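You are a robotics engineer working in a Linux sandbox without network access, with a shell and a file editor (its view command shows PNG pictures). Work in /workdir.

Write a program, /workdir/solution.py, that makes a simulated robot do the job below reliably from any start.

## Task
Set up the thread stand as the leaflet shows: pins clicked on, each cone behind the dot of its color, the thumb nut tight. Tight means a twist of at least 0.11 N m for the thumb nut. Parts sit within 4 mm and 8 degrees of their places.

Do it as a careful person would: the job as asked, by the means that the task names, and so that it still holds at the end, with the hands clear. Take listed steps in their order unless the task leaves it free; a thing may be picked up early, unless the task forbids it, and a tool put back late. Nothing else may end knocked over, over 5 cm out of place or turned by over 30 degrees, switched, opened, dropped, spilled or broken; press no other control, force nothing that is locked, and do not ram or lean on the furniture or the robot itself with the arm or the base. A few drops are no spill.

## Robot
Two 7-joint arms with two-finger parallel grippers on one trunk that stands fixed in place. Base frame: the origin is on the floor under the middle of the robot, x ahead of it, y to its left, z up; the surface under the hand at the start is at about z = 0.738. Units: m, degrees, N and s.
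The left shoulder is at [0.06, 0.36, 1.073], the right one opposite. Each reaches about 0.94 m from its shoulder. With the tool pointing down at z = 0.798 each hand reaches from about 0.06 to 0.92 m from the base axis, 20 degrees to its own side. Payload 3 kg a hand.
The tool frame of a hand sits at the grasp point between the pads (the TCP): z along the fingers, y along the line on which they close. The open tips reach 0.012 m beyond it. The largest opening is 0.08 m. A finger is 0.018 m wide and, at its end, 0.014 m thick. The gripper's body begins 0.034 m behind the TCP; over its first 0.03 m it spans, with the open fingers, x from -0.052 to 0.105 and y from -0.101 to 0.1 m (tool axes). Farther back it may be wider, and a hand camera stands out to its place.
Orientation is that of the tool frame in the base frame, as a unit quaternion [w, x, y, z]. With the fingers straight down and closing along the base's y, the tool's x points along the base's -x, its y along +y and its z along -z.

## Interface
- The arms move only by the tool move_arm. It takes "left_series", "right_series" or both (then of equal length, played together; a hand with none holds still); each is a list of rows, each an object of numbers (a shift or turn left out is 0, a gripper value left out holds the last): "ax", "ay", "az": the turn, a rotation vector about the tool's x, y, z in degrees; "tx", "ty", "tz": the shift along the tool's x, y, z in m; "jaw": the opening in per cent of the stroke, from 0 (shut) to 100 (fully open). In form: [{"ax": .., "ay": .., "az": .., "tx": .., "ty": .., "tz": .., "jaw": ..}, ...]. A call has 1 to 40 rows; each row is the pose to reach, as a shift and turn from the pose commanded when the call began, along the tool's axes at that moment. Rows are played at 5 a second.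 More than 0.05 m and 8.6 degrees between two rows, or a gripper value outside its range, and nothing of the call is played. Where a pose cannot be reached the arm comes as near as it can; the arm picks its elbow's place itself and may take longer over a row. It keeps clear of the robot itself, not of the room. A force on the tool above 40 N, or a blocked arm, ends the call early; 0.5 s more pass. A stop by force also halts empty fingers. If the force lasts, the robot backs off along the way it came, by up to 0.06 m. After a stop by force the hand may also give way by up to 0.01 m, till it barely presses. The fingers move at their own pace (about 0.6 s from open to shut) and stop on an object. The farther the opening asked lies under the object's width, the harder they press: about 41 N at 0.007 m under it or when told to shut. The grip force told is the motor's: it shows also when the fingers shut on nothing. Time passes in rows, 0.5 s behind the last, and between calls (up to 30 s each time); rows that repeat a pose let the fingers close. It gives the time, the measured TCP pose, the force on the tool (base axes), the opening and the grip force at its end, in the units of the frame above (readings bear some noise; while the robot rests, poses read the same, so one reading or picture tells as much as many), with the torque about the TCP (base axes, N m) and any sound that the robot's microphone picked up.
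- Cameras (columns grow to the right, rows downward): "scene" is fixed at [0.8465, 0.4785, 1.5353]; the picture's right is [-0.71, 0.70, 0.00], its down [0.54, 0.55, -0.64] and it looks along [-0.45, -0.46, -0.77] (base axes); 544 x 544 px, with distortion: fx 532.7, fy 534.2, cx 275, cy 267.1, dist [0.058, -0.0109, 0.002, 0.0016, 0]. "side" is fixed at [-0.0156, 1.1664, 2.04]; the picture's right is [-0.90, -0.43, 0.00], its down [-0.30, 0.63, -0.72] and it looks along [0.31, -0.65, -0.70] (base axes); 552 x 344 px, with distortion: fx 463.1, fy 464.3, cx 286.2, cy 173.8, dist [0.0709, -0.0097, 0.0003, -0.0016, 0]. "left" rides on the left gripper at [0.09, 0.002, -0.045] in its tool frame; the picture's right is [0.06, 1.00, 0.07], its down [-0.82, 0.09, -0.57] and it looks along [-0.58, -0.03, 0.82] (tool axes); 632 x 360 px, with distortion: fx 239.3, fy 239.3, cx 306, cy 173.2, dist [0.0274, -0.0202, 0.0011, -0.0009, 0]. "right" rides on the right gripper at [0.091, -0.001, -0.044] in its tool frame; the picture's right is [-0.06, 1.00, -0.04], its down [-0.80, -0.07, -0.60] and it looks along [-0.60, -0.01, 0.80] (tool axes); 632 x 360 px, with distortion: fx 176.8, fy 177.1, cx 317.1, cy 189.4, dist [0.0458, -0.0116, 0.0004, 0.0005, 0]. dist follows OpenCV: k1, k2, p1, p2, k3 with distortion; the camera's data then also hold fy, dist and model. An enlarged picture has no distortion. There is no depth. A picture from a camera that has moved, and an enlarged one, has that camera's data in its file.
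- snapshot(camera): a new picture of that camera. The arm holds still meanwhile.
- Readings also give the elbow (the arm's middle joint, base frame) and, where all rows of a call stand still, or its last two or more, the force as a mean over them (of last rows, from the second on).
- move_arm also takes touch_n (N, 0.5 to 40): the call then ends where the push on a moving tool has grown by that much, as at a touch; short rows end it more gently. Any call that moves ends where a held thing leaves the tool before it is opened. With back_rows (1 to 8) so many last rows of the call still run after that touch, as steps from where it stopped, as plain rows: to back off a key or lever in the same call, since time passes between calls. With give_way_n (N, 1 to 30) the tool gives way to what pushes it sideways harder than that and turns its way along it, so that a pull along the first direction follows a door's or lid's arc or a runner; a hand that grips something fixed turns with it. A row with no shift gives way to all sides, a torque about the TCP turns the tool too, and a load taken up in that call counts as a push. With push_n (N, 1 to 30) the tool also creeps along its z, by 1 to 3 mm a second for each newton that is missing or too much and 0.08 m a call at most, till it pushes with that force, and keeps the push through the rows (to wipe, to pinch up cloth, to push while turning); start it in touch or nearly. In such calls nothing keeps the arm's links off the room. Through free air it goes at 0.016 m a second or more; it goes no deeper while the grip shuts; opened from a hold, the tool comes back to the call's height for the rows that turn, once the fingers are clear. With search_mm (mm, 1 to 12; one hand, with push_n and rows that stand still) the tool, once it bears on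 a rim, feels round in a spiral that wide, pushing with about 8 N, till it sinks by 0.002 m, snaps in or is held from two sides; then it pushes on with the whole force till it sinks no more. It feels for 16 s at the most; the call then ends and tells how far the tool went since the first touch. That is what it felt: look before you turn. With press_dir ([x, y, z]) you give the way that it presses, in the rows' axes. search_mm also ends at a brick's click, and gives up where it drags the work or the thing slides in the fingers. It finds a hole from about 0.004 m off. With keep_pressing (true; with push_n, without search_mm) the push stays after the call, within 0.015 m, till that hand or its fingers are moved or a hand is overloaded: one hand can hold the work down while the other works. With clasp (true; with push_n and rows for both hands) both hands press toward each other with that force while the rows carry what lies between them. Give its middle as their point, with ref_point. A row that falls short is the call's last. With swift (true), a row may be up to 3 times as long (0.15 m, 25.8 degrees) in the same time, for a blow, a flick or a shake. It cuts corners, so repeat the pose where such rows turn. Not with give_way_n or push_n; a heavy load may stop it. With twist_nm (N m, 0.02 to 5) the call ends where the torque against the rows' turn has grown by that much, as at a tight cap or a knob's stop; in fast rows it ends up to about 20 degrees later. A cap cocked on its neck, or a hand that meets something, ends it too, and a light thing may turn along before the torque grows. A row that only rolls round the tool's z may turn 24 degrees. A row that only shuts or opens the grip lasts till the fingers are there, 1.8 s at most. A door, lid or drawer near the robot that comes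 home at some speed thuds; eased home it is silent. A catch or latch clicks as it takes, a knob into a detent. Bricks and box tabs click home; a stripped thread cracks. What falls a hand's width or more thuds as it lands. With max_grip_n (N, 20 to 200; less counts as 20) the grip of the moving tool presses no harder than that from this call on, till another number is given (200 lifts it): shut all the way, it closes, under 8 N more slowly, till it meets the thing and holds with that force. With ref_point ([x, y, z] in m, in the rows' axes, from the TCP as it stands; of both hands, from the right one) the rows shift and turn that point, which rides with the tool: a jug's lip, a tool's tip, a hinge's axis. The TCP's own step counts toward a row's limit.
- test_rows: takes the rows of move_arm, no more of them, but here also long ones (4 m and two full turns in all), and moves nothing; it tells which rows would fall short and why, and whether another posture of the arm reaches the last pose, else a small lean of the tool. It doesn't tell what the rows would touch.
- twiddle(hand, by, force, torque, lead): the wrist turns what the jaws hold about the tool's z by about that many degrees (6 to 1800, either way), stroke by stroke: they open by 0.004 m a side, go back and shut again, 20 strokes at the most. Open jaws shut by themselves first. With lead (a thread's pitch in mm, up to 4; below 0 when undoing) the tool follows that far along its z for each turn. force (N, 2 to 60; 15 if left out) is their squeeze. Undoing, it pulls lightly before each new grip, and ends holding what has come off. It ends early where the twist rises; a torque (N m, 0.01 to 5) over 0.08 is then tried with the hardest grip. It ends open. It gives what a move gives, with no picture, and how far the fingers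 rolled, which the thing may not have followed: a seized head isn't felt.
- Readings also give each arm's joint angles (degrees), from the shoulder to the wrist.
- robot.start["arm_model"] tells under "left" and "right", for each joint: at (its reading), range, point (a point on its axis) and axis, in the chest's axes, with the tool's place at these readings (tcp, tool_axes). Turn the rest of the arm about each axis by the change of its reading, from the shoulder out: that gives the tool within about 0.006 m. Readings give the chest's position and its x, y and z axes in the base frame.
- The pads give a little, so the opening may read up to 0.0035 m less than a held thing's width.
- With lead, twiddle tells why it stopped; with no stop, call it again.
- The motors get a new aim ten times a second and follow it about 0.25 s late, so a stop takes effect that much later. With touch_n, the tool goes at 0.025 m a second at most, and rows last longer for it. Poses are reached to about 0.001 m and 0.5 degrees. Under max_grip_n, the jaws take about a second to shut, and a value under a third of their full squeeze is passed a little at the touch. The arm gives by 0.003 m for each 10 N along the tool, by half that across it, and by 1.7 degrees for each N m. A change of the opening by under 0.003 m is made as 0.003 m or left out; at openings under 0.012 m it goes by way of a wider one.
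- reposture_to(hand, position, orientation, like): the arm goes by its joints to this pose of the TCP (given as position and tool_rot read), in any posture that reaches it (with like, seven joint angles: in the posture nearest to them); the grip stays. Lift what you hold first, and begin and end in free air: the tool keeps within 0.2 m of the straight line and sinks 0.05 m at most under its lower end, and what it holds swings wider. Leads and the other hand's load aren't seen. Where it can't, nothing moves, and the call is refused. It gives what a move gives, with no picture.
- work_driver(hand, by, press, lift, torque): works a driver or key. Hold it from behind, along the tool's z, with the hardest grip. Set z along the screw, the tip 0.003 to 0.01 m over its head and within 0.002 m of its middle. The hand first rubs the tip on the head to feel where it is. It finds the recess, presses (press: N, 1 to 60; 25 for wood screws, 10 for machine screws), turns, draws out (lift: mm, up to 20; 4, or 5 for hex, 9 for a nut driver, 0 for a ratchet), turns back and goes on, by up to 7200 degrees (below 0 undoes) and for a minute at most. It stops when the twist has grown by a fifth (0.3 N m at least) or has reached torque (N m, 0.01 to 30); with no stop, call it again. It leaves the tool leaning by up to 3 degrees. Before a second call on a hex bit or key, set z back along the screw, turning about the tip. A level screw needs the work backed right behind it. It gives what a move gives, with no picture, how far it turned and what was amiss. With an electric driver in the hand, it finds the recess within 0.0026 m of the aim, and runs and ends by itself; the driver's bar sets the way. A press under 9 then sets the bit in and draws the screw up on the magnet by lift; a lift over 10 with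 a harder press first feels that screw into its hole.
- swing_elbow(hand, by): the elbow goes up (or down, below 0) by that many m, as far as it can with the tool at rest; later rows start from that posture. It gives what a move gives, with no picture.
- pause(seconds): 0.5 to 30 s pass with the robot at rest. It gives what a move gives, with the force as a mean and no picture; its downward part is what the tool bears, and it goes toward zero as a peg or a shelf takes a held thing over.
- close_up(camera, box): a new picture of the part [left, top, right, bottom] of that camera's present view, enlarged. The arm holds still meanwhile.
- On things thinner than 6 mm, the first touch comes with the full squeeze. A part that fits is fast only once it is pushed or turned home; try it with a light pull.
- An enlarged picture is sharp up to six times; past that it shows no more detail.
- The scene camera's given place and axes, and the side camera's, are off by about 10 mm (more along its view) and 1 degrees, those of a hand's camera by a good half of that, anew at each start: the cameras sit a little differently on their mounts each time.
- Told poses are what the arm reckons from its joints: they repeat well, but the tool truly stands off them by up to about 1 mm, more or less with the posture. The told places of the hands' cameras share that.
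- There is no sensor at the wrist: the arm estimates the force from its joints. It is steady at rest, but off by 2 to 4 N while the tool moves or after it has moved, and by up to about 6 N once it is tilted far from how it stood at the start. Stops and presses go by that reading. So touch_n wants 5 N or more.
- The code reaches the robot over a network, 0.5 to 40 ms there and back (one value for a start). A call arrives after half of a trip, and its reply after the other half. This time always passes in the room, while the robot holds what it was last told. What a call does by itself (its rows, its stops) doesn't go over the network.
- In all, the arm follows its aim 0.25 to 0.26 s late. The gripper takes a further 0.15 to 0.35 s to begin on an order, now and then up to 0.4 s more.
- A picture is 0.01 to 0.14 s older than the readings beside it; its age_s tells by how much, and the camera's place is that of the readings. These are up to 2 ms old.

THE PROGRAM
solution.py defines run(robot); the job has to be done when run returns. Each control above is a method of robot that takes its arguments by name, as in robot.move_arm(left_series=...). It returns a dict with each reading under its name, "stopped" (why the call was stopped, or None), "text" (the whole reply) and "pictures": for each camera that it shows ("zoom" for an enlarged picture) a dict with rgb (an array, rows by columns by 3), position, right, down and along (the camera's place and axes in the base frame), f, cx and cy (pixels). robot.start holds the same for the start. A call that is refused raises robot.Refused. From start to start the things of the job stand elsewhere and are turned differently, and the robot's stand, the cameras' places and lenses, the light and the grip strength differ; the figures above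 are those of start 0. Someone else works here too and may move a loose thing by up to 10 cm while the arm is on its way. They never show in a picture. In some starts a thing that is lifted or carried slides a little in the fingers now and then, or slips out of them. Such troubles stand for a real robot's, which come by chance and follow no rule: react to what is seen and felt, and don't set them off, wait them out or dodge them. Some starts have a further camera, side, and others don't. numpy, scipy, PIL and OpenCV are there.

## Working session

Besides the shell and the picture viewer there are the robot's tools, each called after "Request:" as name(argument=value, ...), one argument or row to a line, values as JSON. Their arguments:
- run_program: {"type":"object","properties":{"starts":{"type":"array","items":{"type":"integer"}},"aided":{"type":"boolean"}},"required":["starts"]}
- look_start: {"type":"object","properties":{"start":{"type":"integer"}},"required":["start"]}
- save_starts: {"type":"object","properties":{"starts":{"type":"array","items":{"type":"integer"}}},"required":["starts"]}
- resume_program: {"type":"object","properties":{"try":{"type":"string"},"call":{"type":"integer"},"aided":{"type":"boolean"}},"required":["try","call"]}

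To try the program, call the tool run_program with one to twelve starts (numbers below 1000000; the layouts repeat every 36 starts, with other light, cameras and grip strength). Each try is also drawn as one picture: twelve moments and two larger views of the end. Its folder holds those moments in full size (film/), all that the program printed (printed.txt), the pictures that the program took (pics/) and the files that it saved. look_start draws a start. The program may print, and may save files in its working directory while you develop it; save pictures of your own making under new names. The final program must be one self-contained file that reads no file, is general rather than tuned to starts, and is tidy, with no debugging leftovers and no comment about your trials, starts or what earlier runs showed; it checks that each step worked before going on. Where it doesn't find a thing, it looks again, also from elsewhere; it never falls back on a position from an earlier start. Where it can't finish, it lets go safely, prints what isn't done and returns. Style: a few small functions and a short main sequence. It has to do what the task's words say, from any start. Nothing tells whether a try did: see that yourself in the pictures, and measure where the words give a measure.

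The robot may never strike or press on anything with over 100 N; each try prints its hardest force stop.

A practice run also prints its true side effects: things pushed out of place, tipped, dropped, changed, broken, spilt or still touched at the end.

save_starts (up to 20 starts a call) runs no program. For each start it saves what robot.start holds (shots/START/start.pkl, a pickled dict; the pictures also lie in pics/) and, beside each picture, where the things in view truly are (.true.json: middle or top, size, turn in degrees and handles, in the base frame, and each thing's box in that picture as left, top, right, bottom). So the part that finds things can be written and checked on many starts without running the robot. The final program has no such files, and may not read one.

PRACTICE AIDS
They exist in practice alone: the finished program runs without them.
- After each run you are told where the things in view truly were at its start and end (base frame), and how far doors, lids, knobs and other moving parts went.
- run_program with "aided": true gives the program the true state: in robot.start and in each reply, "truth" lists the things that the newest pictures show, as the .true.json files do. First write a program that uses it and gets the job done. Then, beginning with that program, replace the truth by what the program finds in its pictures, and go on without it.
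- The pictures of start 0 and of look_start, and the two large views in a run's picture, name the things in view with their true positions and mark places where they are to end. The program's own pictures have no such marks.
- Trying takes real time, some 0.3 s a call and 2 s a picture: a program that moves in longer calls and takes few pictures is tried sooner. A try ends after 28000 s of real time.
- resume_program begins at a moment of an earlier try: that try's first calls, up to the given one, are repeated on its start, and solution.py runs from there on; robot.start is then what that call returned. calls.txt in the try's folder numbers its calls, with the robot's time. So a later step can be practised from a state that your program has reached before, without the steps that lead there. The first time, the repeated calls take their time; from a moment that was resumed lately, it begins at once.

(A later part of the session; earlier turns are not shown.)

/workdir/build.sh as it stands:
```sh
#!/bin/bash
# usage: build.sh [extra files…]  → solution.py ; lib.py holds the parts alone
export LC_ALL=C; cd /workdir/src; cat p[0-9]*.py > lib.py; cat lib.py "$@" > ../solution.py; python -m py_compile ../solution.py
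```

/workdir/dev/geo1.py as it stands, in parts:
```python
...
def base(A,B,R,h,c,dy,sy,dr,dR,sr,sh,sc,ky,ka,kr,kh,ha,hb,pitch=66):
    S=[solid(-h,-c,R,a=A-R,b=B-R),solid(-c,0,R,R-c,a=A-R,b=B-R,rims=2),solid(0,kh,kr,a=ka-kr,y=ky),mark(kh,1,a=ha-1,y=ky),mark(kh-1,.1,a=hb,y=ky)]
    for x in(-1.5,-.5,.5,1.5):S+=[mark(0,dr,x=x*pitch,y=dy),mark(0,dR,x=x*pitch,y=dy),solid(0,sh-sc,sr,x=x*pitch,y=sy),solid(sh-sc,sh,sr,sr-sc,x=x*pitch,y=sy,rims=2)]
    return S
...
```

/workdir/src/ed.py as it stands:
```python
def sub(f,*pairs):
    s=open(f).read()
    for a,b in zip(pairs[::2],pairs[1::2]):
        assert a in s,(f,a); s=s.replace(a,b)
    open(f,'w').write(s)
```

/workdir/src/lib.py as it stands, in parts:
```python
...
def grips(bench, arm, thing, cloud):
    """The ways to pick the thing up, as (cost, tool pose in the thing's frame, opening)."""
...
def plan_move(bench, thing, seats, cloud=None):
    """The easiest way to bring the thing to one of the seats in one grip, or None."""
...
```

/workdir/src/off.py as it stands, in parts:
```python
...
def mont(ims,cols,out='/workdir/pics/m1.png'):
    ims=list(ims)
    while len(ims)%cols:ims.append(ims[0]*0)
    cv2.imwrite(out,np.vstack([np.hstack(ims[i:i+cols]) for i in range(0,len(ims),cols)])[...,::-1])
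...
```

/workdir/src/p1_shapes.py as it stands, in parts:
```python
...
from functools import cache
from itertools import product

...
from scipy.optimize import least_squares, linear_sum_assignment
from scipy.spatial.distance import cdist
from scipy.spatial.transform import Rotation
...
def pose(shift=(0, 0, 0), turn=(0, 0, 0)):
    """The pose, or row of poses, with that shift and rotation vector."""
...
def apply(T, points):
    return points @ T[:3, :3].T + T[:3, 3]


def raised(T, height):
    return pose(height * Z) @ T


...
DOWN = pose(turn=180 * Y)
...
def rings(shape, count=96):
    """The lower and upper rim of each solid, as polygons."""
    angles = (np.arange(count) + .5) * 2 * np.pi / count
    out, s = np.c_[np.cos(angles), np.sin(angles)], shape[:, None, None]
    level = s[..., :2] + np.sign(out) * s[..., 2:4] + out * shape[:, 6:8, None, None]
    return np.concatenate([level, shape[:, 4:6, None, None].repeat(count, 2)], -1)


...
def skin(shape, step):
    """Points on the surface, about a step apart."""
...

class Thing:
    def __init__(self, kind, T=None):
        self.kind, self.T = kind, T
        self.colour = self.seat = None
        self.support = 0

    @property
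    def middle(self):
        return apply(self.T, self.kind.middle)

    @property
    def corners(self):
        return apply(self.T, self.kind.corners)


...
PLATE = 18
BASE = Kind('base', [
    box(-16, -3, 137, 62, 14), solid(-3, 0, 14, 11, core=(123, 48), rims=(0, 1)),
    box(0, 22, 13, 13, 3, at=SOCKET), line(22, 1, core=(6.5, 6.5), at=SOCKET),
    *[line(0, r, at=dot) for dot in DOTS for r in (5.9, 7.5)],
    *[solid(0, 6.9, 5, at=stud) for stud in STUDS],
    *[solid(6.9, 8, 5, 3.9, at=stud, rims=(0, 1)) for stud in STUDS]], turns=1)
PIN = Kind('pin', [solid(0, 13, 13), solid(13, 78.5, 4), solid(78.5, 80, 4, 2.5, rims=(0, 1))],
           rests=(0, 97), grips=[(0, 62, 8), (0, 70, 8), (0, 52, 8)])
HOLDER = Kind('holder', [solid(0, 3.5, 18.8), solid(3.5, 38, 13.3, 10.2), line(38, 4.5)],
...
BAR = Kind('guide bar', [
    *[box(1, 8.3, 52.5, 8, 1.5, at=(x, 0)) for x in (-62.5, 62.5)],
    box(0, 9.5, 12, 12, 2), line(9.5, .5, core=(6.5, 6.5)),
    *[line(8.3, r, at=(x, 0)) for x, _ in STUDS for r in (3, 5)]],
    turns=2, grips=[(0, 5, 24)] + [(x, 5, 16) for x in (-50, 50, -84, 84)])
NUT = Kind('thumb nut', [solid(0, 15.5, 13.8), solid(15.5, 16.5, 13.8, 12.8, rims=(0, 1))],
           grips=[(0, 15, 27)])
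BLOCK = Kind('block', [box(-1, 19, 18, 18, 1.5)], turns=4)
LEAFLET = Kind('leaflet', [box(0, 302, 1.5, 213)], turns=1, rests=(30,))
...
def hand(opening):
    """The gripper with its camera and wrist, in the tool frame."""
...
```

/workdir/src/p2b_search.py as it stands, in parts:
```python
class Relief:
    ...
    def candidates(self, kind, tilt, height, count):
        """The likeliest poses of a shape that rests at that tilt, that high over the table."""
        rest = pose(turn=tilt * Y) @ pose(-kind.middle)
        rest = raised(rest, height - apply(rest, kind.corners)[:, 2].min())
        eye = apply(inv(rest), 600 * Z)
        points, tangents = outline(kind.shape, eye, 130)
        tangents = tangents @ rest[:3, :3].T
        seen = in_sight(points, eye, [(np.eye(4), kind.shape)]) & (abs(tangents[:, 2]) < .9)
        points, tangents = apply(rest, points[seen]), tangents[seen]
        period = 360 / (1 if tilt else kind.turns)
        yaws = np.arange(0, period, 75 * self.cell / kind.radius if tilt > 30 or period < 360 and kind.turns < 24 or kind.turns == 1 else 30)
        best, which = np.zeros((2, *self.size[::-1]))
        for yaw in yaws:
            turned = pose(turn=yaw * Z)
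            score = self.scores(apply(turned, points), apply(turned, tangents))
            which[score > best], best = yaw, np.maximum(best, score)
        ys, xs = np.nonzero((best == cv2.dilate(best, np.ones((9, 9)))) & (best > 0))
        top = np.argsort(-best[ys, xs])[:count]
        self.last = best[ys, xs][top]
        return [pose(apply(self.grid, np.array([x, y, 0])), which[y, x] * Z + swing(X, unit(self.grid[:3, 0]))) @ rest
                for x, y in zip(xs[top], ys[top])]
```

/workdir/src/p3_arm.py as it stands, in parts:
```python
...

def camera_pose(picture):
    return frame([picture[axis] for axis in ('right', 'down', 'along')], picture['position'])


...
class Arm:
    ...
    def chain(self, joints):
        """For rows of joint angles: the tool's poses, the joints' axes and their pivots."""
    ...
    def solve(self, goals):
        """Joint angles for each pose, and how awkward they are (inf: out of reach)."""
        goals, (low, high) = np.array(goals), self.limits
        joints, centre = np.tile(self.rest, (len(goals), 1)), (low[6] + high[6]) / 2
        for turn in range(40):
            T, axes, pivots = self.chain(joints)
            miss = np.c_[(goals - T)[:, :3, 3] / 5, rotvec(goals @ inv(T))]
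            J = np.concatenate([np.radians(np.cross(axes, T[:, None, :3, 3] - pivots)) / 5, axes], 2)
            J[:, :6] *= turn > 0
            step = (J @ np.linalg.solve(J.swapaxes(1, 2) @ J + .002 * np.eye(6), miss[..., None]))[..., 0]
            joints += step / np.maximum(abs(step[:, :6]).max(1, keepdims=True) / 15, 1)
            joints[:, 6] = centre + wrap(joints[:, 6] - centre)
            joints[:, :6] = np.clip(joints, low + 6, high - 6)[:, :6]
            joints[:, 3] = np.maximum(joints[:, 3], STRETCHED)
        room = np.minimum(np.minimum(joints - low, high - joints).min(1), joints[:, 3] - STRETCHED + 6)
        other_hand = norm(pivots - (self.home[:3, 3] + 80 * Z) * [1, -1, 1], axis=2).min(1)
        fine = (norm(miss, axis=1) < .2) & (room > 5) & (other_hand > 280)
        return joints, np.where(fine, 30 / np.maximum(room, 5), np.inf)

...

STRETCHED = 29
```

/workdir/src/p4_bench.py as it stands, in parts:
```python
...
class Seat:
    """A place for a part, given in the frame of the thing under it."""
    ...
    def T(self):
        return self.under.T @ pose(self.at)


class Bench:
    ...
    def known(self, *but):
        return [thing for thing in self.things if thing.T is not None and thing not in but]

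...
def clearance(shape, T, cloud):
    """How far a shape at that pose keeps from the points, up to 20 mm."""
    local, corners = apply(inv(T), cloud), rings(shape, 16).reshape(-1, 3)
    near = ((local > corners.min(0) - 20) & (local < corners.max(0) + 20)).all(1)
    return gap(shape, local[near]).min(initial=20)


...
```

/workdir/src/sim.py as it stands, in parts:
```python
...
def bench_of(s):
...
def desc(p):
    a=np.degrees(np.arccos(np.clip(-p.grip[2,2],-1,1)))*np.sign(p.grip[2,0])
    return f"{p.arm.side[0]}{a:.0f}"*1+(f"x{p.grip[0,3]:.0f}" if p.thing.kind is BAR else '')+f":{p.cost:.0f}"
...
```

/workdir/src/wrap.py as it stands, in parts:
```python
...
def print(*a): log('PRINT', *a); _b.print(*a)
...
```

```bash
cd /workdir/src; cat p6_plan.py wrap.py gather.py off.py ed.py sim.py
```

```text
# ---------------------------------------------------------------- choosing a grip

Plan = namedtuple('Plan', 'cost arm thing grip opening seat spin')
LEANS = (0, 15, -15, 30, -30, 45, -45, 55, -52, -60, 72)
HOVER = 55


def lowest(shape, poses):
    return (poses[:, 2, :3] @ rings(shape, 16).reshape(-1, 3).T).min(1) + poses[:, 2, 3]


def effort(bench, arm, poses, opening, cloud, lift):
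    """How awkward it is to bring the open hand down to each pose from that far above (inf: impossible)."""
    cost = np.full(len(poses), np.inf)
    able = np.flatnonzero(lowest(hand(opening), poses) > bench.floor - 4)
    able = able[lowest(hand(opening)[6:], poses[able]) > bench.floor + 3]
    if len(able):
        joints, strain = arm.solve(np.r_[poses[able], raised(poses[able], lift)])
        _, axes, pivots = arm.chain(joints)
        for k, worst, axis, elbow, wrist in zip(able, strain.reshape(2, -1).max(0), axes[:, 5], pivots[:, 3], pivots[:, 4]):
            forearm = wrist + np.array([55 * axis, -55 * axis, (elbow - wrist) / 3])
            if worst < np.inf and forearm[:, 2].min() > bench.floor + 75 and cdist(forearm, cloud).min() > 80:
                free = clearance(hand(opening), poses[k], cloud)
                cost[k] = worst + 15 / free if free > 1.5 else np.inf
    return cost


def spins(kind):
    return pose(turn=np.arange(0, 360, 360 / kind.turns)[:, None] * Z)


def grips(bench, arm, thing, cloud):
    """The ways to pick the thing up, as (cost, tool pose in the thing's frame, opening)."""
    kind = thing.kind
    for (rank, (x, z, width)), lean in product(enumerate(kind.grips), LEANS[:1 if kind is NUT else None]):
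        opening, plain = width + 11, pose([x, 0, z]) @ DOWN @ pose(turn=lean * Y)
        if clearance(hand(opening), plain, kind.skin) > 2:
            poses = thing.T @ spins(kind) @ plain
            rise = (thing.corners[:, 2].min() + 1.5 - lowest(hand(opening)[:6], poses)).clip(0)
            poses[:, 2, 3] += rise
            cost = np.where(rise < 12, rank / 2 + abs(lean) / 15 + rise / 5 + 20 * abs(poses[:, 2, 1]), np.inf)
            cost[rise < 12] += effort(bench, arm, poses[rise < 12], opening, cloud, HOVER)
            if cost.min() < np.inf:
                yield cost.min(), inv(thing.T) @ poses[cost.argmin()], opening


def plan_move(bench, thing, seats, cloud=None):
    """The easiest way to bring the thing to one of the seats in one grip, or None."""
    cloud, best = bench.cloud(thing) if cloud is None else cloud, None
    ways = [(*way, arm) for arm in bench.workers for way in grips(bench, arm, thing, cloud)]
    for (cost, grip, opening, arm), seat in product(sorted(ways, key=lambda way: way[0]), seats):
        if best and best.cost < cost + 1.7:
            break
        poses = raised(seat.T, seat.drop) @ spins(thing.kind) @ grip
        total = cost + effort(bench, arm, poses, opening, cloud, seat.entry + 25)
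        if total.min() < (best.cost if best else np.inf):
            best = Plan(total.min(), arm, thing, grip, opening, seat, spins(thing.kind)[total.argmin()])
    return best


def free_spots(bench, thing):
    """Places on the mat where the thing can stand, the roomiest first."""
    cloud, kind, spots = bench.cloud(thing), thing.kind, []
    for x, y, yaw in product(range(-360, 361, 20), range(-160, 161, 20), range(0, 180, 15 if kind is BAR else 180)):
        T = bench.base.T @ pose([x, y, -PLATE], yaw * Z)
        ends = apply(T, np.linspace(-1, 1, 9)[:, None] * kind.corners[:, 0].max() * X)[:, :2]
        if all(cv2.pointPolygonTest(bench.mat, end, True) > 0 for end in ends[[1, -2]]):
            room = cdist(ends, cloud[:, :2]).min() - kind.corners[:, 1].max()
            if room > 18:
                spots.append((np.hypot(x, y) / 10 - min(room, 70), T))
    chosen = []
    for _, T in sorted(spots, key=lambda spot: spot[0]):
        if all(norm(apply(T - other, kind.corners[0])) > 45 for other in chosen):
            chosen.append(T)
            yield Seat(kind, Thing(kind, T))


def plan_relay(bench, thing, seats, later=None):
    """A way to stand the thing on the mat where it can be taken on to a seat, or None."""
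    if any(next(grips(bench, arm, thing, bench.cloud(thing)), None) for arm in bench.workers):
        for spot in free_spots(bench, thing):
            onward = plan_move(bench, spot.under, seats, bench.cloud(thing) if later is None else later)
            if onward and (plan := plan_move(bench, thing, [spot])):
                return plan
    return None


def finished_cloud(bench):
    """What will be in the way when the guide bar's turn has come."""
    fixed = [thing for thing in bench.known() if thing.kind in (BASE, LEAFLET, BLOCK, NUT)]
    seats = [seat for seat in bench.seats if seat.kind not in (BAR, NUT)]
    return np.concatenate([apply(item.T, item.kind.skin) for item in fixed + seats])




# ---- development wrapper
import builtins as _b, pickle as _pk, time as _t, traceback as _tb
cv2.setNumThreads(1)
np.set_printoptions(suppress=True, precision=2, linewidth=200)
_log = open('log.txt', 'w'); _now = [0, 0]; _VIEWS = open('views.pkl', 'wb'); _nv = [0]
def log(*a): _b.print(f'[{_now[0]:.0f}|c{_now[1]}|v{_nv[0]}]', *a, file=_log, flush=True)
def print(*a): log('PRINT', *a); _b.print(*a)
class _Robot:
    def __init__(s, r): s._r = r; s.start = r.start; s.Refused = r.Refused; s.truth = r.start.get('truth')
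    def __getattr__(s, n):
        def f(**k):
            r = getattr(s._r, n)(**k); _now[0] = r.get('time', _now[0]); _now[1] += 1
            if r.get('truth') is not None: s.truth = r['truth']
            e = [l for l in r['text'].split('\n') if l.startswith(('heard',))]
            if r.get('stopped') or e: log(n, 'STOP' if r.get('stopped') else '', str(r.get('stopped') or '')[:160], e or '')
            if n == 'test_rows' and 'fall short' in r['text']: log('short', r['text'][-260:])
            if n == 'twiddle': log([l for l in r['text'].split('\n') if not l.startswith(('time', 'left', 'right', 'chest', 'stops so'))])
            return r
        return f
_pic = Arm.picture
def _picture(s, aim, half):
    v = _pic(s, aim, half); v.n = _nv[0]; _nv[0] += 1
    _pk.dump(dict(jpg=cv2.imencode('.jpg', v.rgb, [cv2.IMWRITE_JPEG_QUALITY, 98, cv2.IMWRITE_JPEG_SAMPLING_FACTOR, 0x111111])[1], lens=v.lens, camera=v.camera, own_hand=v.own_hand, side=s.side, time=_now[0], truth=s.robot.truth, opening=s.opening), _VIEWS); _VIEWS.flush()
    return v
Arm.picture = _picture
_run = run
def run(robot):
    _pk.dump(robot.start, open('start.pkl', 'wb'))
    try: _run(_Robot(robot))
    except Exception: print(_tb.format_exc()[-900:])
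    log('cpu', round(_t.process_time()))
def run(robot):
    bench = Bench(robot)
    find_base(bench)
    for arm in sorted(bench.arms, key=lambda a: norm(a.shoulder - bench.base.middle)):
        log('cal', arm.side)
        if norm(arm.shoulder - bench.base.middle) < 930 and (calibrate(bench, arm) or print('recal') or calibrate(bench, arm)):
            bench.workers.append(arm)
    log('survey x')
    survey(bench)
    log('end x', [(t.kind.name, round(float(t.support), 2)) for t in bench.things])
    _pk.dump(dict(things=[(t.kind.name, t.T, t.support) for t in bench.things], guesses=[(t.kind.name, t.T, t.support) for t in bench.guesses], mounts={a.side: a.mount for a in bench.workers}), open('scene.pkl', 'wb'))
import sys,pickle,glob,time,re,os
sys.path.insert(0,'/workdir/src')
from lib import *
import lib
np.set_printoptions(suppress=True,precision=2,linewidth=200)
def views(run,idx=None):
    out=[];f=open(f'/workdir/runs/{run}/views.pkl','rb')
    while True:
        try:d=pickle.load(f)
        except Exception:return out
        v=View.__new__(View);v.__dict__.update(d);v.n=len(out)
        if idx is None or v.n in idx: v.rgb=cv2.imdecode(d['jpg'],1)
        out.append(v)
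def tags(run,tag):
    return [(int(m[0]),m[1]) for m in re.findall(r'\|v(\d+)\] '+tag+r' (\w+)',open(f'/workdir/runs/{run}/log.txt').read())]
KINDS={'base':BASE,'spool pin':PIN,'holder':HOLDER,'thread cone':CONE,'lower':LOWER,'upper':UPPER,'bar':BAR}
def truth(s):
    import json
    T={}
    for f in glob.glob(f'/workdir/shots/{s}/pics/*.true.json'):
        for t in json.load(open(f))['things']: T[(t['name'],tuple(t['centre']))]=t
    return things_of(T.values())
def things_of(L):
    out=[]
    for t in L:
        k=[v for n,v in KINDS.items() if n in t['name']]
        if not k: continue
        th=Thing(k[0],pose(np.array(t['centre'])*1000,t['yaw']*Z)@pose(turn=t['tilt']*Y)@pose(-(2 if k[0] is BASE else t['size'][2]*500)*Z));th.name=t['name'];th.tilt=t['tilt'];out.append(th)
    return out
def draw(v,things,z=1,bodies=(),col=(255,0,255)):
    im=cv2.resize(v.rgb,None,fx=z,fy=z,interpolation=cv2.INTER_CUBIC)
    for th in things:
        T,S=(th.T,th.kind.shape) if isinstance(th,Thing) else th
        eye=v.camera[:3,3];P=apply(T,outline(S,apply(inv(T),eye),int(60+3*th.kind.radius) if isinstance(th,Thing) else 1500)[0]);P=P[in_sight(P,eye,[(T,S)])]
        for x,y in (v.pixels(P)+.5)*z-.5:
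            if 0<=x<im.shape[1] and 0<=y<im.shape[0]: cv2.circle(im,(int(x*16),int(y*16)),10,col,-1,cv2.LINE_AA,4)
    return im[::-1,::-1]
def mont(ims,cols,out='/workdir/pics/m1.png'):
    ims=list(ims)
    while len(ims)%cols:ims.append(ims[0]*0)
    cv2.imwrite(out,np.vstack([np.hstack(ims[i:i+cols]) for i in range(0,len(ims),cols)])[...,::-1])
def vec(T): return np.r_[T[:3,3],rotvec(T)]
def sub(f,*pairs):
    s=open(f).read()
    for a,b in zip(pairs[::2],pairs[1::2]):
        assert a in s,(f,a); s=s.replace(a,b)
    open(f,'w').write(s)
from off import *
NAMES={k.name:k for k in(BASE,PIN,HOLDER,CONE,LOWER,UPPER,BAR,NUT,BLOCK,LEAFLET)}
def bench_of(s):
    class R: start=pickle.load(open(f'../shots/{s}/start.pkl','rb'))
    b=Bench(R);TR=truth(s);B=[t for t in TR if t.kind is BASE][0];b.base.T=B.T;b.floor=B.T[2,3]-PLATE
    for t in TR:
        if t.kind is PIN and t.tilt>50:
            t.T=t.T@pose([0,0,40],(96.7-t.tilt)*Y)@pose([0,0,-40]);t.T=raised(t.T,b.floor-t.corners[:,2].min())
        if t.kind is BAR:t.T=upright(t.T)
    b.things=[b.base]+[t for t in TR if t.kind is not BASE]+[Thing(BLOCK,t.T) for t in TR if t.kind in(LOWER,UPPER)]
    fs=[f for f in sorted(glob.glob(f'../runs/*/scene.pkl')) if int(re.search(r'start(\d+)',f)[1])%36==s]
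    if fs: b.things+=[Thing(NAMES[n],T) for n,T,_ in pickle.load(open(fs[-1],'rb'))['things'] if n in('leaflet','thumb nut') and T is not None]
    b.workers=[a for a in b.arms if norm(a.shoulder-B.middle)<930]
    b.mat=cv2.convexHull(np.float32([t.middle[:2] for t in b.things if t.kind is not LEAFLET]))
    return b,bool(fs)
def desc(p):
    a=np.degrees(np.arccos(np.clip(-p.grip[2,2],-1,1)))*np.sign(p.grip[2,0])
    return f"{p.arm.side[0]}{a:.0f}"*1+(f"x{p.grip[0,3]:.0f}" if p.thing.kind is BAR else '')+f":{p.cost:.0f}"
if __name__=='__main__':
  for s in map(int,sys.argv[1:]):
    t0=time.time();b,lf=bench_of(s);bar=[t for t in b.things if t.kind is BAR][0];o=[]
    L=inv(b.base.T)@bar.T;o.append(f'bar({L[0,3]:.0f},{L[1,3]:.0f},{wrap(rotvec(L)[2],180):.0f})')
    if lf:
        le=[t for t in b.things if t.kind is LEAFLET][0];o.append('lf'+str((-apply(inv(upright(le.T))@bar.T,np.array([[-84,0,0],[84,0,0]]))[:,0]).round()))
    def do(p,relay=False):
        o.append('>'*relay+desc(p));p.thing.T=p.seat.T@(p.spin if relay else np.eye(4));p.thing.seat=None if relay else p.seat
    for kind in(PIN,HOLDER,CONE,LOWER,UPPER,BAR,NUT)[:6+lf]:
        if kind in(PIN,HOLDER,CONE,LOWER) and not plan_move(b,bar,b.seats[-2:-1],finished_cloud(b)):
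            p=plan_relay(b,bar,b.seats[-2:-1],finished_cloud(b));o.append('B')
            if p:do(p,True)
        o.append('|')
        while loose:=[t for t in b.things if t.kind is kind and not t.seat]:
            free=[x for x in b.seats if x.kind is kind and all(t.seat is not x for t in b.things)]
            S=lambda t:free if kind is not CONE else [b.seats[8+['red','blue','yellow','black'].index(t.name.split()[0])]]
            loose.sort(key=lambda t:t.T[2,2])
            if p:=next(filter(None,(plan_move(b,t,S(t)) for t in loose)),None):do(p)
            elif p:=next(filter(None,(plan_relay(b,t,S(t)) for t in loose)),None):do(p,True)
            else:
                o.append('FAIL');t=loose[0];t.seat=S(t)[0];t.T=t.seat.T
    print(s,' '.join(o).replace('-0:',':').replace('l0:','l').replace('r0:','r').replace('l:','l').replace('r:','r'),f'{time.time()-t0:.0f}s',flush=True)
```

View /workdir/start0/pics/000_scene.png

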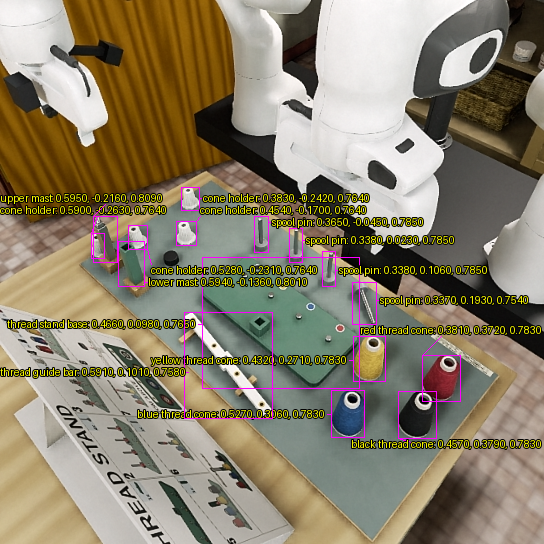

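```bash
cd /workdir/src; cat > t1.py <<'E'
from sim import *
for s in range(36):
    b,lf=bench_of(s);o=[]
    for t in b.things:
        if t.kind is PIN and t.T[2,2]<.5:
            L=inv(b.base.T)@t.T
            cloud=b.cloud(t)
            ways=[(arm.side[0],round(np.degrees(np.arccos(np.clip(-g[2,2],-1,1)))*np.sign(g[2,0])),round(g[2,3])) for arm in b.workers for c,g,op in grips(b,arm,t,cloud)]
            free=[(arm.side[0],round(np.degrees(np.arccos(np.clip(-g[2,2],-1,1)))*np.sign(g[2,0])),round(g[2,3])) for arm in b.workers for c,g,op in grips(b,arm,t,cloud[:1])]
            print(s,t.middle[:2].round(),'dir',round(np.degrees(np.arctan2(t.T[1,2],t.T[0,2]))),len(ways),len(free),sorted({w[:2] for w in ways}),sorted({w[:2] for w in free}),bool(plan_move(b,t,b.seats[:4])))
E
python t1.py | tr -d "'" | cut -c1-170; ls ../runs | tail -30
```

```text
0 [337. 193.] dir 57 0 15 [] [(l, -60), (l, -52), (l, 72), (r, -60), (r, 72)] False
1 [292. 267.] dir 140 0 6 [] [(r, -60), (r, -52)] False
2 [659. 182.] dir 173 0 13 [] [(l, -60), (l, 72), (r, -60), (r, -52), (r, 72)] False
2 [493. -33.] dir 152 9 9 [(l, 72), (r, -60), (r, -52)] [(l, 72), (r, -60), (r, -52)] True
3 [477.   2.] dir 16 10 18 [(l, -60), (l, -52), (r, -60), (r, -52)] [(l, -60), (l, -52), (l, 72), (r, -60), (r, -52), (r, 72)] True
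4 [716. 196.] dir 41 0 7 [] [(l, -60), (l, -52), (l, 72)] False
4 [659. 138.] dir 22 1 9 [(l, 72)] [(l, -60), (l, -52), (l, 72)] True
4 [606.  90.] dir -82 0 15 [] [(l, -60), (l, -52), (r, -60), (r, -52), (r, 72)] False
4 [546.  34.] dir 171 15 15 [(l, -60), (l, 72), (r, -60), (r, -52), (r, 72)] [(l, -60), (l, 72), (r, -60), (r, -52), (r, 72)] True
5 [708. 303.] dir -3 0 3 [] [(l, 72)] False
5 [639. 222.] dir -51 0 9 [] [(l, -60), (l, -52), (l, 72)] False
5 [578. 140.] dir -116 0 12 [] [(l, -60), (l, -52), (r, -52), (r, 72)] False
6 [702. 226.] dir -147 11 18 [(l, -60), (l, -52), (l, 72), (r, 72)] [(l, -60), (l, -52), (l, 72), (r, -60), (r, -52), (r, 72)] True
7 [626. 175.] dir 75 9 9 [(l, -60), (l, -52), (l, 72)] [(l, -60), (l, -52), (l, 72)] True
7 [596. 116.] dir -62 0 18 [] [(l, -60), (l, -52), (l, 72), (r, -60), (r, -52), (r, 72)] False
7 [559.  70.] dir -4 0 16 [] [(l, -60), (l, -52), (l, 72), (r, -60), (r, -52), (r, 72)] False
7 [447. -57.] dir 159 0 12 [] [(l, -60), (l, 72), (r, -60), (r, -52)] False
8 [572. 268.] dir 42 0 9 [] [(l, -60), (l, -52), (l, 72)] False
8 [457. 120.] dir 132 8 15 [(l, -60), (l, -52), (r, -60), (r, -52)] [(l, -60), (l, -52), (l, 72), (r, -60), (r, -52)] True
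9 [363. 676.] dir 4 0 6 [] [(l, -60), (l, -52)] False
9 [362. 602.] dir 137 5 9 [(l, -60), (l, 72)] [(l, -60), (l, -52), (l, 72)] True
9 [356. 495.] dir -48 0 7 [] [(l, -60), (l, -52), (l, 72)] False
10 [403. 469.] dir -126 0 5 [] [(r, -60), (r, -52)] False
10 [361. 258.] dir -145 9 9 [(r, -60), (r, -52), (r, 72)] [(r, -60), (r, -52), (r, 72)] True
10 [356. 163.] dir -176 9 9 [(r, -60), (r, -52), (r, 72)] [(r, -60), (r, -52), (r, 72)] True
11 [463. 223.] dir 133 15 15 [(l, -60), (l, -52), (l, 72), (r, -60), (r, -52)] [(l, -60), (l, -52), (l, 72), (r, -60), (r, -52)] True
11 [475. 142.] dir -30 0 18 [] [(l, -60), (l, -52), (l, 72), (r, -60), (r, -52), (r, 72)] False
11 [458.  66.] dir -12 0 18 [] [(l, -60), (l, -52), (l, 72), (r, -60), (r, -52), (r, 72)] False
11 [446. -97.] dir 4 0 18 [] [(l, -60), (l, -52), (l, 72), (r, -60), (r, -52), (r, 72)] False
12 [611. 110.] dir -47 2 18 [(l, -60), (r, -60)] [(l, -60), (l, -52), (l, 72), (r, -60), (r, -52), (r, 72)] False
12 [609.  14.] dir -87 8 15 [(l, -60), (l, -52), (r, -60), (r, -52)] [(l, -60), (l, -52), (r, -60), (r, -52), (r, 72)] True
12 [590. -82.] dir 126 9 9 [(l, 72), (r, -60), (r, -52)] [(l, 72), (r, -60), (r, -52)] True
12 [ 594. -184.] dir -155 0 12 [] [(l, -60), (l, -52), (l, 72), (r, 72)] False
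13 [587. 160.] dir 161 0 12 [] [(l, 72), (r, -60), (r, -52), (r, 72)] False
14 [439. 263.] dir 38 0 9 [] [(l, -60), (l, -52), (l, 72)] False
14 [449. 162.] dir -89 2 18 [(l, 72), (r, 72)] [(l, -60), (l, -52), (l, 72), (r, -60), (r, -52), (r, 72)] True
14 [432.  98.] dir 108 4 15 [(l, -60), (l, -52), (r, -60), (r, -52)] [(l, -60), (l, -52), (l, 72), (r, -60), (r, -52)] True
14 [452. -55.] dir 37 0 18 [] [(l, -60), (l, -52), (l, 72), (r, -60), (r, -52), (r, 72)] False
16 [670.  85.] dir 41 0 9 [] [(l, -60), (l, -52), (l, 72)] False
16 [523. -15.] dir 171 18 18 [(l, -60), (l, -52), (l, 72), (r, -60), (r, -52), (r, 72)] [(l, -60), (l, -52), (l, 72), (r, -60), (r, -52), (r, 72)] True
16 [459. -65.] dir 106 13 13 [(l, -60), (l, -52), (l, 72), (r, -60), (r, -52)] [(l, -60), (l, -52), (l, 72), (r, -60), (r, -52)] True
17 [619. 250.] dir -72 0 15 [] [(l, -60), (l, -52), (r, -60), (r, -52), (r, 72)] False
17 [545. 127.] dir 132 4 15 [(l, -60), (l, -52), (r, -60), (r, -52)] [(l, -60), (l, -52), (l, 72), (r, -60), (r, -52)] True
17 [509.  68.] dir -173 3 15 [(r, 72)] [(l, -60), (l, -52), (r, -60), (r, -52), (r, 72)] True
18 [577. 258.] dir -22 0 9 [] [(l, -60), (l, -52), (l, 72)] False
18 [560. 127.] dir 36 0 9 [] [(l, -60), (l, -52), (l, 72)] False
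19 [477. 564.] dir -107 3 6 [(l, -60)] [(l, -60), (l, -52)] True
19 [453. 476.] dir -100 0 6 [] [(l, -60), (l, -52)] False
19 [447. 430.] dir 25 0 9 [] [(l, -60), (l, -52), (l, 72)] False
19 [418. 297.] dir 144 0 0 [] [] False
20 [649. 204.] dir 23 1 9 [(l, -60)] [(l, -60), (l, -52), (l, 72)] False
20 [602. 128.] dir -49 0 18 [] [(l, -60), (l, -52), (l, 72), (r, -60), (r, -52), (r, 72)] False
20 [529.  38.] dir 106 15 15 [(l, -60), (l, -52), (l, 72), (r, -60), (r, -52)] [(l, -60), (l, -52), (l, 72), (r, -60), (r, -52)] True
20 [461. -67.] dir -131 9 11 [(l, -60), (l, -52), (r, -60), (r, 72)] [(l, -60), (l, -52), (r, -60), (r, 72)] True
21 [704. 174.] dir 136 8 9 [(l, -60), (l, -52), (l, 72)] [(l, -60), (l, -52), (l, 72)] True
21 [624.  55.] dir -2 0 9 [] [(l, -60), (l, 72), (r, 72)] False
22 [715. 332.] dir 25 0 4 [] [(l, -60), (l, 72)] False
22 [669. 281.] dir 19 0 9 [] [(l, -60), (l, -52), (l, 72)] False
23 [730. 115.] dir -42 0 0 [] [] False
23 [641.  64.] dir -167 2 18 [(l, 72), (r, 72)] [(l, -60), (l, -52), (l, 72), (r, -60), (r, -52), (r, 72)] True
23 [498. -46.] dir -165 4 10 [(l, 72), (r, 72)] [(l, -60), (l, -52), (l, 72), (r, 72)] True
24 [703. 209.] dir 48 0 9 [] [(l, -60), (l, -52), (l, 72)] False
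24 [611. 101.] dir -89 0 15 [] [(l, -60), (l, -52), (r, -60), (r, -52), (r, 72)] False
24 [580.  45.] dir -39 0 16 [] [(l, -60), (l, -52), (l, 72), (r, -60), (r, -52), (r, 72)] False
25 [702. 287.] dir 155 6 6 [(l, -60), (l, 72)] [(l, -60), (l, 72)] True
25 [654. 256.] dir 143 9 9 [(l, -60), (l, -52), (l, 72)] [(l, -60), (l, -52), (l, 72)] True
25 [580. 127.] dir -44 0 18 [] [(l, -60), (l, -52), (l, 72), (r, -60), (r, -52), (r, 72)] False
25 [537.  88.] dir 129 15 15 [(l, -60), (l, -52), (l, 72), (r, -60), (r, -52)] [(l, -60), (l, -52), (l, 72), (r, -60), (r, -52)] True
26 [610. 268.] dir 144 9 9 [(l, -60), (l, -52), (l, 72)] [(l, -60), (l, -52), (l, 72)] True
26 [544. 148.] dir -113 9 12 [(l, -60), (l, -52), (r, -52)] [(l, -60), (l, -52), (r, -52), (r, 72)] True
26 [473.  14.] dir -76 6 18 [(l, -60), (l, 72), (r, -60), (r, 72)] [(l, -60), (l, -52), (l, 72), (r, -60), (r, -52), (r, 72)] True
27 [581. 129.] dir 116 0 15 [] [(l, -60), (l, -52), (l, 72), (r, -60), (r, -52)] False
27 [568. -39.] dir -39 0 13 [] [(l, -60), (l, 72), (r, -60), (r, -52), (r, 72)] False
28 [691. 107.] dir 3 0 3 [] [(l, 72)] False
28 [555. -21.] dir -147 1 9 [(r, 72)] [(l, -60), (l, -52), (r, 72)] True
29 [668. 153.] dir 21 0 8 [] [(l, -60), (l, -52), (l, 72)] False
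29 [585.  40.] dir -19 0 16 [] [(l, -60), (l, -52), (l, 72), (r, -60), (r, -52), (r, 72)] False
29 [508. -18.] dir 144 9 9 [(l, 72), (r, -60), (r, -52)] [(l, 72), (r, -60), (r, -52)] True
29 [451. -93.] dir -106 0 15 [] [(l, -60), (l, -52), (r, -60), (r, -52), (r, 72)] False
30 [732. 302.] dir -20 0 3 [] [(l, 72)] False
30 [593. 151.] dir -49 0 18 [] [(l, -60), (l, -52), (l, 72), (r, -60), (r, -52), (r, 72)] False
31 [449. -97.] dir 170 15 15 [(l, -60), (l, -52), (l, 72), (r, -60), (r, -52)] [(l, -60), (l, -52), (l, 72), (r, -60), (r, -52)] True
32 [734. 220.] dir -54 0 0 [] [] False
33 [538.  56.] dir 4 0 17 [] [(l, -60), (l, -52), (l, 72), (r, -60), (r, -52), (r, 72)] False
33 [507.  15.] dir -16 0 18 [] [(l, -60), (l, -52), (l, 72), (r, -60), (r, -52), (r, 72)] False
34 [667. 205.] dir 131 9 9 [(l, -60), (l, -52), (l, 72)] [(l, -60), (l, -52), (l, 72)] True
34 [620. 109.] dir -87 0 15 [] [(l, -60), (l, -52), (r, -60), (r, -52), (r, 72)] False
34 [484. -53.] dir 62 2 18 [(l, -60), (r, -60)] [(l, -60), (l, -52), (l, 72), (r, -60), (r, -52), (r, 72)] False
35 [490.  11.] dir -15 0 18 [] [(l, -60), (l, -52), (l, 72), (r, -60), (r, -52), (r, 72)] False
002_start0
004_start0
005_start0
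005_start14
006_start0
007_start0
008_start0
008_start11
008_start23
008_start28
008_start3
008_start9
009_start0
009_start1
009_start10
009_start2
009_start4
009_start5
009_start6
009_start7
009_start8
009_start9
```

```bash
cd /workdir/src; python - <<'E'
from ed import sub
sub('p3_arm.py',"\n\nSTRETCHED = 29\n","\n\n",
"def camera_pose(picture):","STRETCHED = 29      # the elbow's angle when the arm is straight\n\n\ndef camera_pose(picture):",
"""            J = np.concatenate([np.radians""","""            if abs(miss).max() < .05:
                break
            J = np.concatenate([np.radians""")
sub('p1_shapes.py',"grips=[(0, 62, 8), (0, 70, 8), (0, 52, 8)]","grips=[(0, z, 8) for z in (62, 70, 50, 30)]")
E
tail -5 p3_arm.py; cat > t1.py <<'E'
from sim import *
lib.LEANS=(72,-72,85,-85,97,-97,110,-110,122,-122,135,-135,-60,-52)
n=0
for s in range(36):
    b,lf=bench_of(s);o=[]
    k=0
    for t in b.things:
        if t.kind is PIN and t.T[2,2]>.5: t.T=b.seats[k].T;k+=1
    for t in b.things:
        if t.kind is PIN and t.T[2,2]<.5:
            n+=1
            ok=lambda cloud:any(next(grips(b,arm,t,cloud),None) for arm in b.workers)
            if not ok(b.cloud(t)):
                print(s,t.middle[:2].round(),'dir',round(np.degrees(np.arctan2(t.T[1,2],t.T[0,2]))),'free',ok(np.zeros((1,3))),[(o.kind.name,round(norm((o.middle-t.middle)[:2]))) for o in b.things if o is not t and norm(o.middle-t.middle)<200 and ok(b.cloud(t,o))],flush=True)
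print(n)
E
../build.sh gather.py wrap.py; time python t1.py
```

```text
    def look_around(self):
        return [self.picture(aim, .315) for aim in product((-.55, .55), (-.31, .31))]


89
real	0m3.454s
user	0m3.464s
sys	0m0.128s
```

```bash
cd /workdir/src; cat > p6_plan.py <<'E'
# ---------------------------------------------------------------- choosing a grip

Plan = namedtuple('Plan', 'cost thing arm grip opening seat spin', defaults=(None, None))
LEANS = (0, 15, -15, 30, -30, 45, -45, -52, 55, -60, 72, -72, 85, -85, 97, -97, 110, -110, 125, -125)
HOVER = 55


def lowest(shape, poses):
    return (poses[:, 2, :3] @ rings(shape, 16).reshape(-1, 3).T).min(1) + poses[:, 2, 3]


def spins(kind):
    return pose(turn=np.arange(0, 360, 360 / kind.turns)[:, None] * Z)


def effort(bench, arm, poses, opening, cloud, lift):
    """How awkward it is to bring the open hand down to each pose from that far above (inf: impossible)."""
    shape, free, cost = hand(opening), np.zeros(len(poses)), np.full(len(poses), np.inf)
    for k in np.flatnonzero((lowest(shape, poses) > bench.floor - 4) & (lowest(shape[6:], poses) > bench.floor + 3)):
        free[k] = clearance(shape, poses[k], cloud)
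    able = np.flatnonzero(free > 1.5)
    if len(able):
        joints, strain = arm.solve(np.r_[poses[able], raised(poses[able], lift)])
        _, axes, pivots = arm.chain(joints)
        for k, worst, axis, elbow, wrist in zip(able, strain.reshape(2, -1).max(0), axes[:, 5], pivots[:, 3], pivots[:, 4]):
            forearm = wrist + np.array([55 * axis, -55 * axis, (elbow - wrist) / 3])
            if forearm[:, 2].min() > bench.floor + 75 and cdist(forearm, cloud).min() > 80:
                cost[k] = worst + 15 / free[k] + 20 * abs(poses[k, 2, 1])
    return cost


def grips(bench, thing, cloud):
    """The ways to pick the thing up, as plans without a seat."""
    kind = thing.kind
    for lean, (rank, (x, z, width)) in product(LEANS[:1 if kind is NUT else None], enumerate(kind.grips)):
        opening, plain = width + 11, pose([x, 0, z]) @ DOWN @ pose(turn=lean * Y)
        poses = thing.T @ spins(kind) @ plain
        rise = (thing.corners[:, 2].min() + 1.5 - lowest(hand(opening)[:6], poses)).clip(0)
        poses[:, 2, 3] += rise
        poses, rise = poses[rise < 12], rise[rise < 12]
        for arm in bench.workers if len(poses) and clearance(hand(opening), plain, kind.skin) > 2 else ():
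            cost = rank / 2 + abs(lean) / 15 + rise / 5 + effort(bench, arm, poses, opening, cloud, HOVER)
            if cost.min() < np.inf:
                yield Plan(cost.min(), thing, arm, inv(thing.T) @ poses[cost.argmin()], opening)


def plan_move(bench, thing, seats, cloud, ways=None):
    """An easy way to bring the thing to one of the seats in one grip, or None."""
    plans, turns = [], spins(thing.kind)
    for way in grips(bench, thing, cloud) if ways is None else ways:
        poses = np.concatenate([raised(seat.T, seat.drop) @ turns @ way.grip for seat in seats])
        cost = way.cost + effort(bench, way.arm, poses, way.opening, cloud, seats[0].entry + 25)
        if cost.min() < np.inf:
            seat, turn = divmod(cost.argmin(), len(turns))
            plans.append(way._replace(cost=cost.min(), seat=seats[seat], spin=turns[turn]))
        if cost.min() < 4 + len(plans) / 2:
            break
    return min(plans, key=lambda plan: plan.cost, default=None)


def free_spots(bench, thing, tilt):
    """Unlike places on the mat where the thing can rest at that tilt, the roomiest first."""
    kind, rest = thing.kind, resting(thing.kind, tilt)
    places = np.mgrid[-360:361:20, -200:201:20, :360:15 if tilt or kind is BAR else 360].reshape(3, -1).T
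    poses = raised(bench.base.T, -PLATE) @ pose(places * (X + Y), places * Z) @ rest
    marks = kind.skin[::len(kind.skin) // 20]
    prints = marks @ poses[:, :2, :3].swapaxes(1, 2) + poses[:, None, :2, 3]
    room = KDTree(bench.cloud(thing)[:, :2]).query(prints, distance_upper_bound=80)[0].min(1).clip(0, 80)
    room *= (bench.mat.find_simplex(prints) >= 0).mean(1) > .7
    chosen = []
    for k in np.argsort(norm(places[:, :2], axis=1) / 10 - room):
        if room[k] > 18 and (norm(prints[chosen] - prints[k], axis=2).max(1) > 45).all():
            chosen.append(k)
            yield Seat(kind, Thing(kind, poses[k]))


def plan_relay(bench, thing, seats, later):
    """A way to set the thing down where it can be taken on to a seat, past the `later` obstacles; or None."""
    cloud, plans = bench.cloud(thing), []
    ways = sorted(grips(bench, thing, cloud), key=lambda way: way.cost)
    for tilt in [0] + [thing.kind.rests[-1]] * bool(thing.T[2, 2] < .9):
        for spot in islice(free_spots(bench, thing, tilt), 60):
            there = plan_move(bench, thing, [spot], cloud, ways)
            if there and (onward := plan_move(bench, spot.under, seats, later)):
                plans.append(there._replace(cost=there.cost + onward.cost))
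            if len(plans) == 4:
                break
        if plans:
            return min(plans, key=lambda plan: plan.cost)
    return None


def finished_cloud(bench):
    """What will be in the way when the guide bar's turn has come."""
    fixed = [thing for thing in bench.known() if thing.kind in (BASE, LEAFLET, BLOCK, NUT)]
    seats = [seat for seat in bench.seats if seat.kind not in (BAR, NUT)]
    return np.concatenate([apply(item.T, item.kind.skin) for item in fixed + seats])


E
python - <<'E'
from ed import sub
sub('p1_shapes.py',"from itertools import product","from itertools import islice, product",
"from scipy.spatial.distance","from scipy.spatial import Delaunay, KDTree\nfrom scipy.spatial.distance",
"class Thing:",'''def resting(kind, tilt):
    """The pose of a thing that lies at that tilt on the plane z = 0, its middle over the origin."""
    T = pose(turn=tilt * Y) @ pose(-kind.middle)
    return raised(T, -apply(T, kind.corners)[:, 2].min())


class Thing:''')
sub('p2b_search.py',"""        rest = pose(turn=tilt * Y) @ pose(-kind.middle)
        rest = raised(rest, height - apply(rest, kind.corners)[:, 2].min())
""","""        rest = raised(resting(kind, tilt), height)
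""","""        period = 360 / (1 if tilt else kind.turns)
        yaws = np.arange(0, period, 75 * self.cell / kind.radius if tilt > 30 or period < 360 and kind.turns < 24 or kind.turns == 1 else 30)
""","""        step = 30 if kind.turns > 4 and tilt < 30 else 75 * self.cell / kind.radius
        yaws = np.arange(0, 360 / (1 if tilt else kind.turns), step)
""","        self.last = best[ys, xs][top]\n","")
sub('sim.py',"b.mat=cv2.convexHull(np.float32([t.middle[:2] for t in b.things if t.kind is not LEAFLET]))","b.mat=Delaunay(np.concatenate([t.corners[:,:2] for t in b.things if t.kind is not LEAFLET]))",
"plan_move(b,t,S(t))","plan_move(b,t,S(t),b.cloud(t))","plan_relay(b,t,S(t))","plan_relay(b,t,S(t),b.cloud(t))",
"o.append('>'*relay+desc(p))","o.append(('>' if p.seat.T[2,2]>.5 else '_')*relay+desc(p))")
E
../build.sh gather.py wrap.py; export OMP_NUM_THREADS=1 OPENBLAS_NUM_THREADS=1; (timeout 550 python sim.py $(seq 0 2 35) > /tmp/a.txt 2>&1 & timeout 550 python sim.py $(seq 1 2 35) > /tmp/b.txt 2>&1; wait); cat /tmp/a.txt /tmp/b.txt | sort -n | awk -F'|' '{print $1 "|" $2 "|" $7 $8}'; grep -c FAIL /tmp/a.txt /tmp/b.txt
```

```text
0 bar(-1,125,-9) lf[107.  88.] | l4 r72:25 l4 l4 | r-0x-84:7  r3 4s
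1 bar(-14,106,8) lf[112.  54.] B >l-0x-50:11 | l4 l4 l4 _r-110:26 r-52:10 | l-0x-50:5  l3 7s
2 bar(-14,100,-4) lf[121.  91.] B >r-0x-50:12 | l72:13 r-52:8 l3 l3 | r-0x-50:6  l3 9s
3 bar(-65,107,6) | l-60:10 l3 l3 l3 | r-15x-84:11 4s
4 bar(38,154,-18) lf[70. 27.] | l72:12 r-52:9 l72:12 _r97:21 l-52:10 | r-15x-84:12  l4 10s
5 bar(-2,131,8) lf[119.  90.] | r72:19 l3 _l-85:18 l-52:8 _l-85:19 l-52:8 | r-0x50:6  l3 17s
6 bar(-38,117,-5) lf[86. 96.] | l-60:9 l3 l3 l3 | r-15x84:11  r3 7s
7 bar(20,124,-20) | l72:11 r85:12 l72:12 _l-97:19 l-52:8 | r-15x-50:10 11s
8 bar(-1,105,-1) lf[100.  89.] B >r-0x-50:12 | l72:11 r-52:9 l3 l3 | r-0x-50:6  l3 5s
9 bar(7,143,12) | l72:10 l-15:6 l97:18 _l-72:23 l-52:11 | l15x84:8 8s
10 bar(-67,113,1) | r-60:9 r-52:10 l97:19 r15:4 | l-15x-84:7 7s
11 bar(62,-148,-11) | r-52:9 r85:11 l85:12 r85:13 | l-0x50:5 4s
12 bar(-36,103,-10) B | r85:12 r85:11 r-52:8 l85:13 B | FAIL 11s
13 bar(25,117,12) | l2 l3 l72:19 l3 | r-0x50:5 3s
14 bar(-18,150,15) | r85:12 r-52:9 r85:19 _r-85:21 l-52:10 | r-0x84:6 11s
15 bar(9,137,23) B >l-0x50:10 | l3 l3 l3 l3 | l-0x50:5 3s
16 bar(17,118,7) | r-52:9 r-52:8 l3 l85:13 | r-0x-50:5 6s
17 bar(-11,112,10) | r72:11 r-52:10 l3 l-60:9 | r-0x84:6 6s
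18 bar(27,120,16) | l85:12 l3 l3 l85:18 | r-0x84:7 7s
19 bar(-19,113,0) | l85:13 l85:12 l72:25 l-52:11 | l-30x-50:9 3s
20 bar(45,96,-1) | l72:15 r85:10 r-52:8 r85:11 | r-30x-84:10 6s
21 bar(30,-116,-1) B >r-0x0:11 | l-60:10 l3 l3 _l-97:21 r72:10 | l-0x50:5 9s
22 bar(-0,127,-8) | l3 l3 _l-97:22 l-52:9 _l-72:19 l-52:9 | r-0x-84:6 16s
23 bar(46,128,-11) | r85:11 r85:13 l3 _l-110:22 l-60:9 | r-0x50:5 10s
24 bar(-0,132,-5) | r85:11 l3 _l-85:20 l-52:9 _l-97:29 r72:10 | r-0x-84:6 12s
25 bar(-1,130,-5) | l-52:8 r85:11 l72:10 l-52:9 | r-0x-84:7 8s
26 bar(-8,123,-10) | l-52:8 l-60:9 l3 r72:11 | r-0x-84:7 8s
27 bar(1,144,-4) | l85:15 l3 r85:12 l3 | r-15x-84:7 5s
28 bar(9,99,-6) B >r-0x-50:12 | r85:13 l3 l3 _l-85:20 r72:10 | r-0x50:6 9s
29 bar(-1,130,0) | r-52:8 r85:12 r85:13 _l110:23 r72:10 | r-0x50:6 10s
30 bar(10,96,7) | r85:11 l3 l3 _l-85:20 l-52:9 | r-30x84:11 9s
31 bar(4,127,6) | r-52:8 l3 l3 l3 | r-0x-50:5 6s
32 bar(-38,160,-4) | l3 l3 l3 _l-97:23 l-52:8 | r-0x84:7 10s
33 bar(-2,124,-6) | r85:11 l3 l3 _l-97:19 l-52:8 | r-0x-84:6 9s
34 bar(-24,99,5) | l-52:8 l72:18 l3 _l-72:19 l-52:9 | r-0x-84:7 11s
35 bar(-2,128,0) | l2 l2 l3 _l-97:21 l-60:9 | r-0x-84:6 9s
/tmp/a.txt:1
/tmp/b.txt:0
```

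```bash
cd /workdir/src; cat >> off.py <<'E'
def top(b,extra=(),size=620,sc=.62):
    im=np.full((size*2//3,size,3),255,'u1');c=b.base.T[:2,3]
    px=lambda P:np.int32(np.c_[size/2-(P[:,1]-c[1])*sc,size/3-(P[:,0]-c[0])*sc])
    for T,S,col in [(t.T,t.kind.shape,(0,0,0)) for t in b.known()]+[(T,S,(255,0,0)) for T,S in extra]:
        for r in rings(S,16): cv2.polylines(im,[cv2.convexHull(px(apply(T,r.reshape(-1,3))))],True,col,1,cv2.LINE_AA)
    if hasattr(b,'mat'): cv2.polylines(im,[cv2.convexHull(px(b.mat.points))],True,(0,160,0),1)
    return im
E
cat > t1.py <<'E'
from sim import *
b,_=bench_of(12);bar=[t for t in b.things if t.kind is BAR][0]
print([desc(w) for w in grips(b,bar,b.cloud(bar))],[desc(w) for w in grips(b,bar,finished_cloud(b))])
S=list(free_spots(b,bar,0));print(len(S),[a.side for a in b.workers],b.base.T[:3,3])
mont([top(b,[(s.T,BAR.shape) for s in S[:5]]),top(bench_of(4)[0])],2)
E
python t1.py
```

```text
[] []
68 ['left', 'right'] [723. -45. 775.]
```

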